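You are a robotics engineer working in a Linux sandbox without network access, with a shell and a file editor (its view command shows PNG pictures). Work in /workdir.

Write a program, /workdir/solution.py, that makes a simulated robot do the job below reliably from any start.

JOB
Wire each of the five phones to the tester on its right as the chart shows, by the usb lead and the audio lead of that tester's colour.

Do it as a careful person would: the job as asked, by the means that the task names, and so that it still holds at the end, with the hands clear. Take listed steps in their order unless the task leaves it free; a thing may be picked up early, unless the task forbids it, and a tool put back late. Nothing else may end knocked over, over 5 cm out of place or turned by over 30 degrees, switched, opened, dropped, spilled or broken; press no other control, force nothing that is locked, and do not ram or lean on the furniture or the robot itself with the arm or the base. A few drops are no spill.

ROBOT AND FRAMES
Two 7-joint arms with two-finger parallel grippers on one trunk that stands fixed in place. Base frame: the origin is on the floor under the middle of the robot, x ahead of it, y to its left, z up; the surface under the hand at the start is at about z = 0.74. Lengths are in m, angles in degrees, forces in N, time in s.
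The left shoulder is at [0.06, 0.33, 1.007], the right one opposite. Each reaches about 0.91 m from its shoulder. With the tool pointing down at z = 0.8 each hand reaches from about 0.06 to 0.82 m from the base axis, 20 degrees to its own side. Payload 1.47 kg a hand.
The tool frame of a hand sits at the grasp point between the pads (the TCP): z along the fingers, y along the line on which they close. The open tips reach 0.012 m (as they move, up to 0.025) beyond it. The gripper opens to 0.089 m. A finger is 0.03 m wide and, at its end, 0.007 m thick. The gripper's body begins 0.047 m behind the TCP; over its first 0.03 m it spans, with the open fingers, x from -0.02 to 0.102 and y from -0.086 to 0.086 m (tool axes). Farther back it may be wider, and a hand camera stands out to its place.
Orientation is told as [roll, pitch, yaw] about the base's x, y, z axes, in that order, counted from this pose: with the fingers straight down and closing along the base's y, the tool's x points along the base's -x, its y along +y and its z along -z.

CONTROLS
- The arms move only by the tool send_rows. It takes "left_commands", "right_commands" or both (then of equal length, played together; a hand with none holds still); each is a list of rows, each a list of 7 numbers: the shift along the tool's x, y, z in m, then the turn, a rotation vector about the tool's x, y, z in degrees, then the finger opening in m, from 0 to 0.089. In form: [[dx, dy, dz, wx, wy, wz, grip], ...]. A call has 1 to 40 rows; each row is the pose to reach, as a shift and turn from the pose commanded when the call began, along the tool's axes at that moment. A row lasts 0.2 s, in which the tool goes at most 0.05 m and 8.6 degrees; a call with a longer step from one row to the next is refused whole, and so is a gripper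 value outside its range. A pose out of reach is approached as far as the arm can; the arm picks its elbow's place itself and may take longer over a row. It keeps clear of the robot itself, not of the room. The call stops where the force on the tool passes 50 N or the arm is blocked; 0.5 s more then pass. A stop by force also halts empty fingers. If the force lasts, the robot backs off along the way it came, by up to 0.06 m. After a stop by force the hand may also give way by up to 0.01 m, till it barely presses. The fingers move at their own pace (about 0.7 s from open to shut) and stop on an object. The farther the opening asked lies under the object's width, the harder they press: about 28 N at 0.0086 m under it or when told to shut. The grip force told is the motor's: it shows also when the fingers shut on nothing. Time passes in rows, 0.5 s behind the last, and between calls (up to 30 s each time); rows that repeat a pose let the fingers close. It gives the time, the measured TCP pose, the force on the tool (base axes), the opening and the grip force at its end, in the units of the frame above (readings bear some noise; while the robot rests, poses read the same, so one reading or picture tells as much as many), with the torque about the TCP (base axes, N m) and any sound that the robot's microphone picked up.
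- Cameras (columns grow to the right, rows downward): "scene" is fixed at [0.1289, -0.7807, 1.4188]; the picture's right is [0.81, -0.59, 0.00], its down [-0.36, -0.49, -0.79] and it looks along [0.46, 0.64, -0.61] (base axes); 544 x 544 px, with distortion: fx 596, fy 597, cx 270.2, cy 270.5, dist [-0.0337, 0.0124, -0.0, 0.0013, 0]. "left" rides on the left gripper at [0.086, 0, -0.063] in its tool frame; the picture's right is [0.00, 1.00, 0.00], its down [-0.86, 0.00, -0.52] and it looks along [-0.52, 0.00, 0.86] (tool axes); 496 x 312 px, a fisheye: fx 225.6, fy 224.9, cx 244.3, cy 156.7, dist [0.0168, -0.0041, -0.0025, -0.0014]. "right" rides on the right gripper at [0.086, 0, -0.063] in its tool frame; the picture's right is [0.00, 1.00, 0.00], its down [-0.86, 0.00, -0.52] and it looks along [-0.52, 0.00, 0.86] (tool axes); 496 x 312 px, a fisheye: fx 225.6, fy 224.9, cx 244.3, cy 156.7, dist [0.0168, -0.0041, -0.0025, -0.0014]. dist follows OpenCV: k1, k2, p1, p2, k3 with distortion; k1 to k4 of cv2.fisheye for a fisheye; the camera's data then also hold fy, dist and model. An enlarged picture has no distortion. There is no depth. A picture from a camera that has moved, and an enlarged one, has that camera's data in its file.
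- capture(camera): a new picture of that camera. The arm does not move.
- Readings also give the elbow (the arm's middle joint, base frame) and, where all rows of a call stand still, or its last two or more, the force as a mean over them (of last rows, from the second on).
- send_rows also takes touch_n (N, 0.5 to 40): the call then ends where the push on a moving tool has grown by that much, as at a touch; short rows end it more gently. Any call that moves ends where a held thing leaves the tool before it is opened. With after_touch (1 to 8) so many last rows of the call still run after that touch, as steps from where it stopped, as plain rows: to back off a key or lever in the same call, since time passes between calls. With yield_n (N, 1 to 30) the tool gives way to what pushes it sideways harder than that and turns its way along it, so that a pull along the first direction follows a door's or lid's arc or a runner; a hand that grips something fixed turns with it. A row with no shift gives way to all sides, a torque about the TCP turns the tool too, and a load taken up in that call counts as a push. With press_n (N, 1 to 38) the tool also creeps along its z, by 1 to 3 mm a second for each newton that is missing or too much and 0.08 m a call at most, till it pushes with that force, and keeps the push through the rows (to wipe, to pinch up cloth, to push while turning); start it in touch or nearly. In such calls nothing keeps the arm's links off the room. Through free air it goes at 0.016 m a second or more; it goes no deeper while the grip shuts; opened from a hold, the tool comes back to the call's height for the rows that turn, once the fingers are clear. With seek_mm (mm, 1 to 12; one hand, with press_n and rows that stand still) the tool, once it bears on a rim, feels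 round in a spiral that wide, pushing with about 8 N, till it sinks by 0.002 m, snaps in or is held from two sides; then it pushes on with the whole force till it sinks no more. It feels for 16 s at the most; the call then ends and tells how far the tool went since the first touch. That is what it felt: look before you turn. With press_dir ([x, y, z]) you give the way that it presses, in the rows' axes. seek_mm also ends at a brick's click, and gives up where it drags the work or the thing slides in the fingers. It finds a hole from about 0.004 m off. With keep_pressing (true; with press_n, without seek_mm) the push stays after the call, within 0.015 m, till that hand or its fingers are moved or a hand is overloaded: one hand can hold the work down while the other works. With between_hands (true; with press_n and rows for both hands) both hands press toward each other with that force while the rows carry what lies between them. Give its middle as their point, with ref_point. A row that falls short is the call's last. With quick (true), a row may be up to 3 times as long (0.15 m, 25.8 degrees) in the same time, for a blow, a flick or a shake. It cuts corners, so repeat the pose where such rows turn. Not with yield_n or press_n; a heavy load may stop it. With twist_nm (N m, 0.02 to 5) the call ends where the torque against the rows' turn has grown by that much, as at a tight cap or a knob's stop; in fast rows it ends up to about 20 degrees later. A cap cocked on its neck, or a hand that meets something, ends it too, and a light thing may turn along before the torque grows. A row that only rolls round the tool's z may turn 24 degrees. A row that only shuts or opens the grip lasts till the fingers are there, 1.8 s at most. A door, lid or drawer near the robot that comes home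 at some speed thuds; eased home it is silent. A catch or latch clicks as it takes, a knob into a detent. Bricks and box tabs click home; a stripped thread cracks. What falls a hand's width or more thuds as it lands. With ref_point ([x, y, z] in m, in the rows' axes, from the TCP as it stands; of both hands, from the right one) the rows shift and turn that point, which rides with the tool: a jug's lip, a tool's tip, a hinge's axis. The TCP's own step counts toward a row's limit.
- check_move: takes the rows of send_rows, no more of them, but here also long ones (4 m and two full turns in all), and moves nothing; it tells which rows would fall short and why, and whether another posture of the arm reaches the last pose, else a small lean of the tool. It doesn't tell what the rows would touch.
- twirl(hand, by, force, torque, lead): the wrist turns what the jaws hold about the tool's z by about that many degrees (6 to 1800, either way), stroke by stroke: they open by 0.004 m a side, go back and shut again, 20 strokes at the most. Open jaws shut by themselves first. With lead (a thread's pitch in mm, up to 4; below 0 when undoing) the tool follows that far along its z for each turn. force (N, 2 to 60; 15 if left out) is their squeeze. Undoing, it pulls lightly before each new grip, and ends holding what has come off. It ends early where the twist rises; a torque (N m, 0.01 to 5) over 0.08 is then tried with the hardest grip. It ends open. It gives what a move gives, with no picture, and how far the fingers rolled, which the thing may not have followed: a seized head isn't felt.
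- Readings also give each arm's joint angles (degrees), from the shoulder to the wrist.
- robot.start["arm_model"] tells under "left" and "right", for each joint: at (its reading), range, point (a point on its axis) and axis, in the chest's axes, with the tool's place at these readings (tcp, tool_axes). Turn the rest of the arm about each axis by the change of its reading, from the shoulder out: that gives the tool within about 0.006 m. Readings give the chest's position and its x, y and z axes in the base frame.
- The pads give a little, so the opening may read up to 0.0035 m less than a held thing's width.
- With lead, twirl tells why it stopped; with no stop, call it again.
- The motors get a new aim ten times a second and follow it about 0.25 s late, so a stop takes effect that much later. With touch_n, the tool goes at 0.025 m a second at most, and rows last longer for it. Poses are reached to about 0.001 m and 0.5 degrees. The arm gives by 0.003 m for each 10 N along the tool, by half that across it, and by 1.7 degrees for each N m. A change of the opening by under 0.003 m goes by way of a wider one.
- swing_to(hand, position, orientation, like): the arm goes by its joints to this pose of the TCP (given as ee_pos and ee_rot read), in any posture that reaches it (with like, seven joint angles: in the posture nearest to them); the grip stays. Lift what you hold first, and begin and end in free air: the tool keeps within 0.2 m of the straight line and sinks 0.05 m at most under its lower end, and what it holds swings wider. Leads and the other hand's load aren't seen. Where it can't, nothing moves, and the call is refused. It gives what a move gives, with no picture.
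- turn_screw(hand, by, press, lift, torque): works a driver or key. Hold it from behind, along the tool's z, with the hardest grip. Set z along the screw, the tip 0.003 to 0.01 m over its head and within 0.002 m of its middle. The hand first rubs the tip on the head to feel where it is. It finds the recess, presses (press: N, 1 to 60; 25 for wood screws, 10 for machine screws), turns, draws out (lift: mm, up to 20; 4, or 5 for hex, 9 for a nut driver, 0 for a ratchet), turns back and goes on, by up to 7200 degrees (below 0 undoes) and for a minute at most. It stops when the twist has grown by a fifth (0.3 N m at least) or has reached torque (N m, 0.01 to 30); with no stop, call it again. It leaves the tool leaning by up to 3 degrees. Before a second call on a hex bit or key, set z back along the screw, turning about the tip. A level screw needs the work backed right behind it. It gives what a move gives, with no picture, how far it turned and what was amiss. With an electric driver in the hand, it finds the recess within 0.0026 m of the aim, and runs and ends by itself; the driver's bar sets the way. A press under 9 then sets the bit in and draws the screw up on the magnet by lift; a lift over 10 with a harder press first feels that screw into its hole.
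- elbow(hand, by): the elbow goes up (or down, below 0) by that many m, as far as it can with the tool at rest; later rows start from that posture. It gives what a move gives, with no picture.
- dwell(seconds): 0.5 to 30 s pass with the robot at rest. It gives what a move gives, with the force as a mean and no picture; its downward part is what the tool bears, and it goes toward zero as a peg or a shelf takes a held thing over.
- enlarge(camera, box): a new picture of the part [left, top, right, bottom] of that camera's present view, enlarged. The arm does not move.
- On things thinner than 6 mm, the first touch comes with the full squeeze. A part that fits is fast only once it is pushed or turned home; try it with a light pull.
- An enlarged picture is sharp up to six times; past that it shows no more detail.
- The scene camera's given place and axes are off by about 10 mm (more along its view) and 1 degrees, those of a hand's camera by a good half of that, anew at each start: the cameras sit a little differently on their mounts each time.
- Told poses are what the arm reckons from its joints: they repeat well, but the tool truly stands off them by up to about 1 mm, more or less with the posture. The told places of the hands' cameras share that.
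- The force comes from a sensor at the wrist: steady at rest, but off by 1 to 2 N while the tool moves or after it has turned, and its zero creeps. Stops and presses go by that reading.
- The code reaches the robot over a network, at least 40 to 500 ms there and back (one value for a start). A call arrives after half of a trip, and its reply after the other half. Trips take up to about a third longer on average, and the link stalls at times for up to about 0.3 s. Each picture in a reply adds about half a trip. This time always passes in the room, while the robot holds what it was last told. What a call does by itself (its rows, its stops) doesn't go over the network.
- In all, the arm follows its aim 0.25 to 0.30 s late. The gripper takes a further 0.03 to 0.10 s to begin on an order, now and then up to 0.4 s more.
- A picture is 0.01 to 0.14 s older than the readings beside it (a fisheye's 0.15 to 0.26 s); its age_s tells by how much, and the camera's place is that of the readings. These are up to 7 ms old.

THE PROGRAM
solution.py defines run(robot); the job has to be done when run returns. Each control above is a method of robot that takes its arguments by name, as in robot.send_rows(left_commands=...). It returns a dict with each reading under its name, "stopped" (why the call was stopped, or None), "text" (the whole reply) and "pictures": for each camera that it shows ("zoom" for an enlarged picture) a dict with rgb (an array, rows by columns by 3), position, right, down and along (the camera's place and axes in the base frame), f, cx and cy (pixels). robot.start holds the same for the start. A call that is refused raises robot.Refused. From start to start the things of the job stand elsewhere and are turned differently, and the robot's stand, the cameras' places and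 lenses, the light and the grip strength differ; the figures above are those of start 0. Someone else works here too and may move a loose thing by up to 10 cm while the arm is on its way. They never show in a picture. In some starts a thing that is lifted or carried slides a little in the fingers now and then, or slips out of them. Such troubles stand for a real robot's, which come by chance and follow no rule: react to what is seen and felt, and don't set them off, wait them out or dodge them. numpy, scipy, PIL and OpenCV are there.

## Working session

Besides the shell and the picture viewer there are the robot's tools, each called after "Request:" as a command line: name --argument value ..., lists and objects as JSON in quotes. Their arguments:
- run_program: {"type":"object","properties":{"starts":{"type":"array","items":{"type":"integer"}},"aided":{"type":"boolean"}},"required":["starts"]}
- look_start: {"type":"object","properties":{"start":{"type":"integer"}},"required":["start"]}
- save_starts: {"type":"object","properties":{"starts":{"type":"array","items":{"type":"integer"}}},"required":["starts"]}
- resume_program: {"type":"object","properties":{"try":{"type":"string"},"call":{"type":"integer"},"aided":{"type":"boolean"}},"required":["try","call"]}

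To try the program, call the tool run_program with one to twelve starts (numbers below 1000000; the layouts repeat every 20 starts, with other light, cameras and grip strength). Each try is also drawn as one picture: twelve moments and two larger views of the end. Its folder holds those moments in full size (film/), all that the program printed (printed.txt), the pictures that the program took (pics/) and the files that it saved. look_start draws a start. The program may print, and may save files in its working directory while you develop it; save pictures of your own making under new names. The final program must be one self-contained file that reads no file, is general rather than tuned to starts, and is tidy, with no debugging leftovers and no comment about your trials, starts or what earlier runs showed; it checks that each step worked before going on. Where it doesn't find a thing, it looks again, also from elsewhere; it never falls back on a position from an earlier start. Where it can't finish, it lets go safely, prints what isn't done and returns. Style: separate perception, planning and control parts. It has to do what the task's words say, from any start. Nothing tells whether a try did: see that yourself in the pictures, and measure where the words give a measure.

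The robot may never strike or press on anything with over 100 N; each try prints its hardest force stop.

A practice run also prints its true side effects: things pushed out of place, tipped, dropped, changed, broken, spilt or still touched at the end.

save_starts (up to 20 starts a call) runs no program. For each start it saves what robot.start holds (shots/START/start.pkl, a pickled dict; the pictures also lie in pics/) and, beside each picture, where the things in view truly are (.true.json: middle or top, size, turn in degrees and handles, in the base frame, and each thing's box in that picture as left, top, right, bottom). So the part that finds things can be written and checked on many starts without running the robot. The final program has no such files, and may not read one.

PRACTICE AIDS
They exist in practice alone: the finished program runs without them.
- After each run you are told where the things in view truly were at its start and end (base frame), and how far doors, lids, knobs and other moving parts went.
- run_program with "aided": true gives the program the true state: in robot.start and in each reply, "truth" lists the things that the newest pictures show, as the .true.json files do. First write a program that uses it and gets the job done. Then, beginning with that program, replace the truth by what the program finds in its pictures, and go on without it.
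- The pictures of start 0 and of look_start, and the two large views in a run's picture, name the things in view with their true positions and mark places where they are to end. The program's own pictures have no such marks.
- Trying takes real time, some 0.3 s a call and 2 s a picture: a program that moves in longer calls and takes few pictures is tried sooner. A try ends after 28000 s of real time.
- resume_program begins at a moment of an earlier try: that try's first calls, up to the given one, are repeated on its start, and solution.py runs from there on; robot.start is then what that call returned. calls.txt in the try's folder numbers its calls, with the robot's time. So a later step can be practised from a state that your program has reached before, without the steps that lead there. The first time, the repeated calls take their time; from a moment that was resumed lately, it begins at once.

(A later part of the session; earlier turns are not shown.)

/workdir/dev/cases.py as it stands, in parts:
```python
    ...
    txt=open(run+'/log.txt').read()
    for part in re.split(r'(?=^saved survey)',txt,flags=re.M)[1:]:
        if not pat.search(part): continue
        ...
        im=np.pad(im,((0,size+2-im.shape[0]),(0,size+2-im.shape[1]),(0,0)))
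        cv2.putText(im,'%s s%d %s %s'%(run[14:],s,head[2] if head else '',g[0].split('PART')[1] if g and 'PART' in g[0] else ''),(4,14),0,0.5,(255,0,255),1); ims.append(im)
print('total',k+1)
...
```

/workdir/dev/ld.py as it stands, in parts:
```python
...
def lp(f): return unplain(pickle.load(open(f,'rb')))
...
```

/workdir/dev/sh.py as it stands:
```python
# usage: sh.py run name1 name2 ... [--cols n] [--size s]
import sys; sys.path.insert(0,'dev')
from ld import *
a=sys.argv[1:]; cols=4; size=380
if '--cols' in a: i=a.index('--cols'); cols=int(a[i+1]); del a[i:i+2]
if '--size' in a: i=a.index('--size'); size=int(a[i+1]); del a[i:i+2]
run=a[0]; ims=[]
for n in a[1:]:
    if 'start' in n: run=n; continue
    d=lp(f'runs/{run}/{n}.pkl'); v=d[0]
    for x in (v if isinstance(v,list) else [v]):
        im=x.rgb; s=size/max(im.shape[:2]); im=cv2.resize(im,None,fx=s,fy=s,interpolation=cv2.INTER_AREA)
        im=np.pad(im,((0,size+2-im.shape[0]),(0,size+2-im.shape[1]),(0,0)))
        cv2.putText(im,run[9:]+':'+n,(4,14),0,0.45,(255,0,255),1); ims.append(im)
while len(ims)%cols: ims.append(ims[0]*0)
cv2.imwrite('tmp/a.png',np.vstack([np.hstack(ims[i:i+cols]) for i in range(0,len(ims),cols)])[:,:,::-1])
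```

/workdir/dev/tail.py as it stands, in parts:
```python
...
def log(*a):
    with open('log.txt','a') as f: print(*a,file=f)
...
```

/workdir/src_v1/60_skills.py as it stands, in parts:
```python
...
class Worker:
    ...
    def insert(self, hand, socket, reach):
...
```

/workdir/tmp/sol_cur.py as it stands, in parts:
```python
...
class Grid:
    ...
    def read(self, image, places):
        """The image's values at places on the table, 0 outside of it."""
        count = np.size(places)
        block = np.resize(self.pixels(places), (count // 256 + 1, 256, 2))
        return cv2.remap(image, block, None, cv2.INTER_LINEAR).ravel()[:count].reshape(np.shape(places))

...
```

```bash
cd /workdir; sed 's/\[ *-\?[0-9]\+ \+-\?[0-9]\+ \+-\?[0-9]\+ \+-\?[0-9]\+ \+-\?[0-9]\+ \+-\?[0-9]\+ \+-\?[0-9]\+\] e[0-9.]*//' runs/021_start97/log.txt | grep -v '^offers\|^leads\|^saved' | cut -c1-200; ls runs/021_start97; python3 dev/sh.py 021_start97 close01 snap01 snap02 snap03 snap04 snap05 snap06 snap07 --cols 4
```

```text
    l 453.6 4 [-140.0 240.0 280.0 0.0 15.0 0.0] err [-0.1 0.1 -0.2 -0.1 -0.1 0.1] F [ 0.3  0.  -0.5] w 88.8    
    r 453.6 4 [-140.0 -240.0 280.0 0.0 15.0 0.0] err [-0.3 0.1 -0.5 0.1 0.4 -0.2] F [ 0.3 -0.2 -0.2] w 88.8    
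swung left [-59.3, 34.5, 96.8, 98.2, -24.4, 98.2, -138.4] [-59.3, 34.5, 96.8, 98.2, -24.3, 98.2, -138.4] [0.1871, 0.4421, 1.2521] 457.2 None
    r 464.6 9 [-84.7 -129.6 75.0 0.0 0.0 14.7] err [0.1 -0.2 0.5 -0.1 -0.2 0.0] F [ 0.1 -0.1  0.1] w 60.1    
    l 464.6 9 [-181.2 463.0 300.0 0.0 0.0 20.0] err [-0.2 0.2 0.3 0.1 -0.1 -0.0] F [ 0.1 -0.3 -0.3] w 88.8    
close bap/r was (-78.3,-127.9) 15 [('(-78.5,-127.0)', 15, '22.4x9.3 m0.14')]
grasp open 18.5 0.003 [15.  0.] PART -8
    r 467.3 5 [-83.1 -136.5 50.0 0.0 0.0 14.7] err [0.3 -0.1 -0.2 -0.1 -0.1 0.1] F [0.2 0.  0. ] w 0.0    
snap 
    r 470.5 8 [-83.1 -136.5 10.1 0.0 0.0 14.7] err [-0.3 0.6 -0.2 0.2 0.2 0.1] F [ 0.  -0.1  0.1] w 0.0    
snap 
    r 472.4 2 [-85.1 -128.7 10.1 0.0 0.0 14.7] err [-0.6 0.4 -0.4 0.2 0.3 0.1] F [ 0.  -0.4 -0.1] w 0.0    
snap 
    r 474.6 2 [-85.1 -128.7 10.1 0.0 0.0 14.7] err [-0.5 0.2 -0.3 0.2 0.2 0.1] F [-0.1 -0.2 -0.1] w 18.9    
snap 
    r 477.0 4 [-85.1 -128.7 3.0 0.0 0.0 14.7] err [-0.2 -0.6 -0.1 0.2 0.3 0.1] F [ 0.1 -0.1  0.4] w 18.9    
snap 
    r 479.1 2 [-85.1 -128.7 3.0 0.0 0.0 14.7] err [-0.2 -0.5 -0.1 0.2 0.2 0.1] F [ 0.  -0.1  0.2] w 9.6    
snap 
    r 480.9 1 [-85.1 -128.7 7.0 0.0 0.0 14.7] err [-0.4 -0.5 -0.3 0.2 0.2 0.1] F [-0.1  0.1  0.1] w 9.6    
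snap 
    r 483.0 2 [-83.1 -136.5 7.0 0.0 0.0 14.7] err [-0.0 0.5 -0.4 0.2 0.2 0.1] F [-0.1  0.2  0. ] w 9.6    
snap 
    r 488.4 11 [-64.3 -99.6 34.9 0.0 0.0 0.0] err [-0.3 -0.6 -0.2 0.0 0.2 0.3] F [0.  0.  0.1] w 9.6    
fit (-0.1,-0.6) yaw 0.5 15.5x10.2 m0.29
held reach [18.3 0.0 0.9] plug [-4.9 -0.7 3.9] droop 22.0 mouth [0.0 -0.2 -0.1]
    r 492.8 24 [-3.7 -99.1 26.4 0.0 -22.0 0.0] err [-31.0 0.9 -0.9 0.3 0.3 0.2] F [-1.2  0.  -0.3] w 9.6  stopped in row 14 (right hand): the force on the tool changed by as much as was asked; the com
push False [-24.0 0.9 -0.9 0.3 0.3 0.2]
    r 496.4 1 [-34.6 -98.2 25.4 0.3 -21.7 0.2] err [11.3 -0.3 5.7 -0.9 -0.1 -0.2] F [-1.2 -0.1  0.4] w 9.6  stopped in row 1 (right hand): it sank and bears again, or is held from two sides; the comma
seek False [-12.6 0.6 4.8 -0.6 0.2 -0.0]
    r 497.5 1 [-23.3 -98.6 31.2 -0.6 -21.8 -0.0] err [0.0 0.1 0.0 0.0 0.0 0.0] F [-1.  -0.3  0.1] w 9.6    
    r 499.8 7 [-64.3 -98.6 31.2 -0.6 -21.8 -0.0] err [0.5 -0.5 -0.6 0.0 0.0 0.1] F [ 0.1 -0.1 -0.3] w 9.6    
    r 502.4 5 [-86.0 -92.0 46.0 0.0 -21.8 0.0] err [0.9 -0.0 -0.1 -0.1 -0.1 -0.2] F [0.2 0.  0.1] w 9.6    
SETBACK bap/r the plug did not go in
    r 505.3 3 [-86.0 -92.0 2.0 0.0 -21.8 0.0] err [0.6 -0.3 2.6 0.0 -0.1 -0.2] F [0.  0.  0.7] w 9.6  stopped in row 3 (right hand): the force on the tool changed by as much as was asked; the commande
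    r 507.5 5 [-85.4 -92.3 75.0 0.0 -21.9 -0.2] err [-0.4 -0.3 0.2 0.0 0.0 0.5] F [-0.1  0.  -0.3] w 14.4    
calls.txt
close01.pkl
film
film.png
held01.pkl
log.txt
pics
printed.txt
snap01.pkl
snap02.pkl
snap03.pkl
snap04.pkl
snap05.pkl
snap06.pkl
snap07.pkl
snap08.pkl
solution.py
survey01.pkl
```

View /workdir/tmp/a.png

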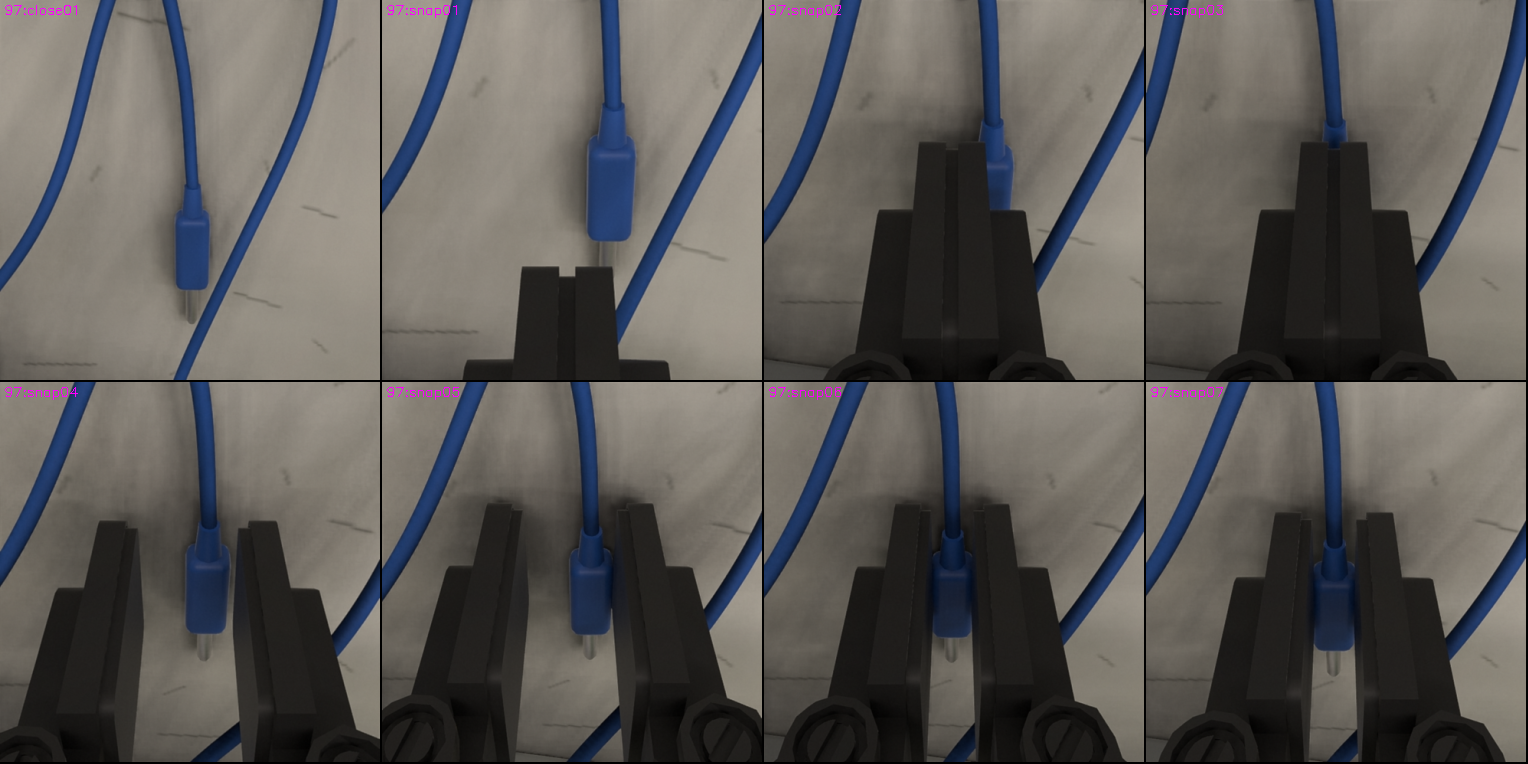

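```bash
cd /workdir; cat > dev/hcases.py <<'E'
# usage: hcases.py 'GLOB' mindroop : held pictures with a large droop or a failed first push
import sys,glob,re; sys.path.insert(0,'dev')
from ld import *
size=300; cols=5; ims=[]
for run in sorted(r for g in sys.argv[1].split(',') for r in glob.glob('runs/'+g)):
    for part in re.split(r'(?=^saved survey)',open(run+'/log.txt').read(),flags=re.M)[1:]:
        m=re.search(r'saved held (\d+)',part); d=re.search(r'plug (\[.*?\]) droop (\S+)',part); p=re.search(r'^push (\w+) \[(\S+)',part,re.M)
        if not m: continue
        if d and abs(float(d[2]))<float(sys.argv[2]) and p and (p[1]=='True' or float(p[2])>-3): continue
        s=int(part.split()[2]); v=lp(f'{run}/held{int(m[1]):02d}.pkl')[0]
        print(run[5:],'s%d'%s,'held',m[1],re.search(r'^close (\S+)',part,re.M)[1],'PART' in part,re.search(r'^fit.*',part,re.M)[0],d and d[0],re.findall(r'^(push|seek) (\w)\w+ \[(\S+)',part,re.M))
        im=v.rgb; f=size/max(im.shape[:2]); im=cv2.resize(im,None,fx=f,fy=f,interpolation=cv2.INTER_AREA)
        im=np.pad(im,((0,size+2-im.shape[0]),(0,size+2-im.shape[1]),(0,0)))
        cv2.putText(im,'%s s%d %s'%(run[14:],s,d and d[2]),(4,14),0,0.5,(255,0,255),1); ims.append(im)
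while len(ims)%cols: ims.append(ims[0]*0)
cv2.imwrite('tmp/a.png',np.vstack([np.hstack(ims[i:i+cols]) for i in range(0,len(ims),cols)])[:,:,::-1])
E
python3 dev/hcases.py '019_*,021_*' 8
```

```text
019_start82 s14 held 8 yat/r True fit (2.1,-1.0) yaw -0.7 20.6x9.8 m0.28 plug [1.9 -0.6 0.1] droop 6.5 [('push', 'F', '-4.6'), ('push', 'T', '-4.8')]
019_start82 s31 held 16 pap/r True fit (2.1,-1.5) yaw -0.2 20.4x10.9 m0.21 plug [1.3 -1.2 0.6] droop 8.5 [('push', 'F', '-11.7'), ('seek', 'F', '-1.7'), ('push', 'F', '-4.8'), ('push', 'F', '-7.3')]
019_start82 s32 held 17 pap/r False fit (0.6,-1.2) yaw -0.5 20.6x10.6 m0.21 plug [-0.3 -0.9 0.7] droop 9.0 [('push', 'F', '-12.4'), ('seek', 'T', '-0.5')]
019_start87 s16 held 8 bat/r True fit (1.7,0.6) yaw 1.8 25.2x10.1 m0.25 plug [-3.1 1.1 3.7] droop -9.5 [('push', 'F', '-12.9'), ('seek', 'F', '-5.0'), ('push', 'T', '-3.7')]
019_start89 s42 held 18 rat/l True fit (1.4,-1.0) yaw -1.6 23.8x9.3 m0.25 plug [-0.1 0.1 1.2] droop -3.0 [('push', 'F', '-12.3'), ('seek', 'F', '-1.8'), ('push', 'T', '-3.2')]
019_start91 s15 held 8 bat/r False fit (2.8,-0.7) yaw -2.7 20.0x10.4 m0.23 plug [1.6 0.5 0.8] droop 9.5 [('push', 'T', '2.7')]
019_start91 s46 held 17 yut/l False fit (4.0,1.4) yaw -1.4 25.2x17.8 m0.22 plug [3.2 1.8 0.7] droop 10.5 [('push', 'F', '1.9'), ('push', 'T', '2.6')]
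019_start91 s55 held 20 rat/l False fit (0.3,1.9) yaw 1.7 22.8x7.9 m0.29 plug [0.3 0.9 0.0] droop 1.0 [('push', 'F', '-10.1'), ('seek', 'F', '-3.7'), ('push', 'T', '-1.6')]
019_start92 s46 held 17 bup/r True fit (-0.2,-1.6) yaw -2.2 16.4x13.6 m0.29 plug [-1.6 -0.5 1.2] droop 25.0 [('push', 'F', '-14.2'), ('seek', 'F', '-10.4')]
019_start96 s39 held 20 yut/l True fit (-0.3,-0.0) yaw -0.7 21.4x17.8 m0.29 plug [-2.7 -0.9 2.3] droop 20.5 [('push', 'F', '-11.8'), ('seek', 'F', '-11.2')]
019_start99 s29 held 18 gat/r False fit (-0.4,-1.2) yaw -0.1 19.9x9.8 m0.25 plug [-1.9 -1.2 1.3] droop 11.5 [('push', 'F', '-12.4'), ('seek', 'T', '-0.8')]
021_start97 s1 held 1 bap/r True fit (-0.1,-0.6) yaw 0.5 15.5x10.2 m0.29 plug [-4.9 -0.7 3.9] droop 22.0 [('push', 'F', '-24.0'), ('seek', 'F', '-12.6')]
```

View /workdir/tmp/a.png

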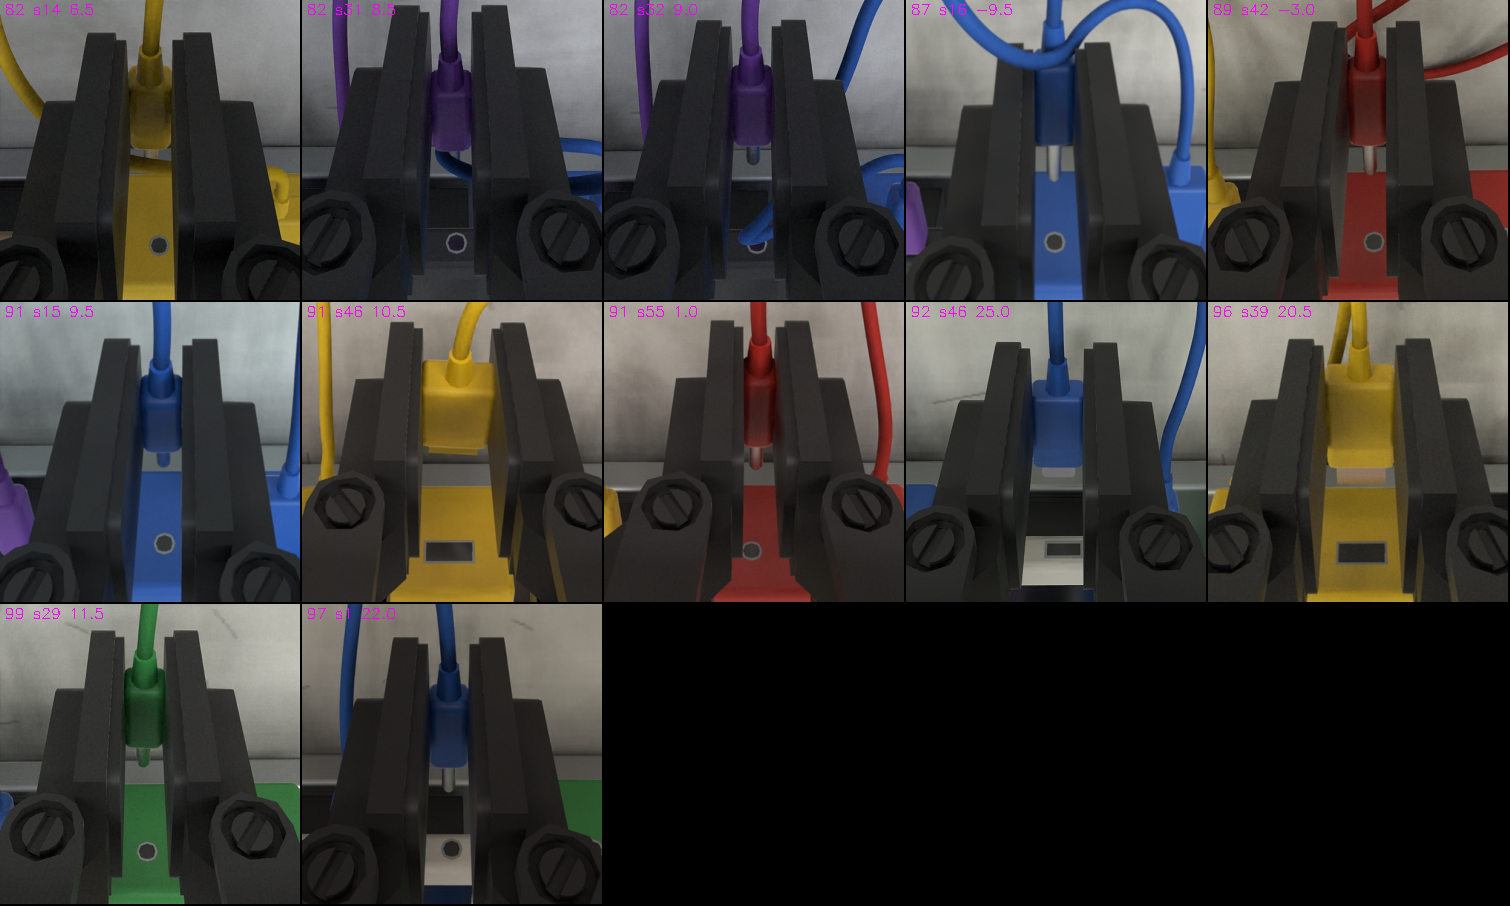

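```bash
cd /workdir; for r in 019_start91 018_start65; do grep -n -B9 -A3 "passed its limit" runs/$r/log.txt | grep -v 'offers\|leads' | cut -c1-250; echo; done; python3 dev/cases.py '019_*' 'no longer where' 0 10
```

```text
670-    l 1284.3 16 [-212.1 272.2 75.0 0.0 0.0 100.1] err [-0.0 0.4 -0.3 0.1 -0.3 -0.2] F [-0.4  0.4  0. ] w 60.0 [-98  46 115 158 -50  59 -22] e1.23   
671-saved close 34 wall 2296
672-move rap/lr grasp (-212.1,272.2) 100 open 14.6 None shift (0.0,0.5) landing (-125.0,-108.0)
673-    l 1287.4 8 [-212.1 272.7 8.0 0.0 0.0 100.1] err [0.2 -0.1 0.1 0.1 0.2 -0.2] F [-0.5  0.4  0. ] w 14.8 [-87  36  96 159 -60  43 -18] e1.25   
674-    l 1289.7 12 [-212.1 272.7 -14.0 0.0 0.0 100.1] err [0.4 -0.4 12.7 0.0 0.2 -0.2] F [0.  0.1 0.8] w 14.8 [-84  35  92 159 -62  40 -18] e1.25 stopped in row 8 (left hand): the force on the tool changed by as much as was asked; the commanded pose
675-    l 1291.2 2 [-211.6 272.2 -1.3 0.0 0.2 99.9] err [-0.2 -0.0 0.0 0.0 0.0 0.0] F [-0.3 -0.1 -0.2] w 2.3 [-84  35  92 159 -62  40 -18] e1.25   
676-    l 1292.5 2 [-211.6 272.2 7.0 0.0 0.2 99.9] err [-0.2 0.2 -0.4 0.0 0.0 0.0] F [-0.2  0.  -0.1] w 2.3 [-87  36  95 159 -60  42 -18] e1.25   
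677-    l 1304.8 30 [-80.0 311.9 220.0 0.0 0.0 100.1] err [-0.1 0.8 0.3 0.0 -0.2 0.2] F [-0.2 -0.1 -0.3] w 2.3 [-87  42 112 123 -39  79 -39] e1.24   
678:    l 1310.5 30 [-278.0 -108.0 12.0 0.0 0.0 90.0] err [113.9 3.3 139.2 5.9 2.1 10.3] F [ 0.3 -0.2 -1.2] w 2.3 [  4  42  65  92 -33  70  -5] e1.21 stopped in row 25 (right hand): the force on the tool passed its limit at 53 N (the readings are fro
679-SETBACK rap/lr the lead has slipped
680-    l 1317.3 5 [-164.1 -104.7 2.0 5.9 2.1 100.3] err [1.9 -1.0 1.8 0.2 0.6 0.3] F [ 0.  -0.4  0.2] w 2.3 [  9  53  55  98 -44  54   0] e1.16   
681-    l 1319.5 6 [-164.1 -104.7 75.0 5.9 2.1 100.3] err [1.4 -0.4 2.7 0.2 0.6 0.3] F [0.  0.2 0.2] w 6.7 [  6  47  60  97 -38  61  -3] e1.19   

864-    r 1949.9 20 [-140.0 -240.0 280.0 0.0 15.0 0.0] err [-1.9 -2.2 -0.6 0.4 -0.6 0.4] F [0.3 0.1 0. ] w 88.4 [ -32   32   60   75  -21  101 -154] e1.24   
865-saved survey 45 wall 5895
868-    r 1958.1 19 [-50.0 -281.8 75.0 0.0 0.0 -122.6] err [-0.5 0.5 -0.4 -0.1 0.1 -0.0] F [-0.3  0.1  0. ] w 59.6 [-19  35  30  95 -20  56 -40] e1.22   
869-saved close 45 wall 5901
870-move pup/rb grasp (-50.0,-281.8) -123 open 19.7 None shift (-2.5,8.0) landing (-60.0,-288.0)
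871-    r 1961.4 8 [-52.5 -273.8 8.0 0.0 0.0 -122.6] err [0.3 -0.4 0.5 -0.2 0.1 -0.0] F [-0.1  0.1  1.1] w 19.6 [-18  41  28  97 -24  48 -36] e1.20   
872-    r 1963.8 12 [-52.5 -273.8 -14.0 0.0 0.0 -122.6] err [1.2 -0.4 17.3 -0.1 0.2 -0.0] F [0.7 0.  2.3] w 19.3 [-17  42  28  97 -25  48 -36] e1.19 stopped in row 7 (right hand): the force on the tool changed by as much as was asked; the commanded p
873:    r 1965.2 2 [-51.3 -274.2 3.3 -0.1 0.2 -122.6] err [-3.0 1.6 -1.6 0.0 -0.2 0.0] F [-0.2 -0.1  0.3] w 27.2 [-17  42  28  97 -25  47 -36] e1.20 stopped in row 2 (right hand): the force on the tool passed its limit at 50 N (the readings are from 
874-SETBACK pup/rb the fingers did not get just that lead
875-    r 1967.3 6 [-54.2 -272.6 75.0 -0.1 0.0 -122.6] err [1.4 -0.5 0.9 0.0 0.2 0.0] F [ 0.1 -0.1  0.1] w 31.7 [-19  35  31  95 -20  56 -38] e1.22   
876-    l 1972.2 19 [-140.0 240.0 280.0 0.0 15.0 0.0] err [0.1 -0.2 -0.3 0.3 0.0 0.1] F [-0.5  0.  -0.2] w 88.4 [ -38   42   77   72  -33  108 -148] e1.22   

83 s21 yup/lc  | z279.2 w89, z279.8 w89
83 s39 bup/r  | z280.0 w89, z279.5 w89
83 s40 bup/r  | z279.4 w89, z279.0 w89
83 s41 bup/r  | z279.5 w89, z279.8 w89
91 s52 rap/lr  | z279.8 w88, z279.9 w89
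92 s8 put/r  | z279.9 w89, z279.1 w89
92 s10 put/r  | z280.3 w89, z279.9 w89
92 s34 yat/l  | z280.4 w89, z280.1 w88
96 s8 pat/r  | z280.5 w89, z279.6 w89
total 9
```

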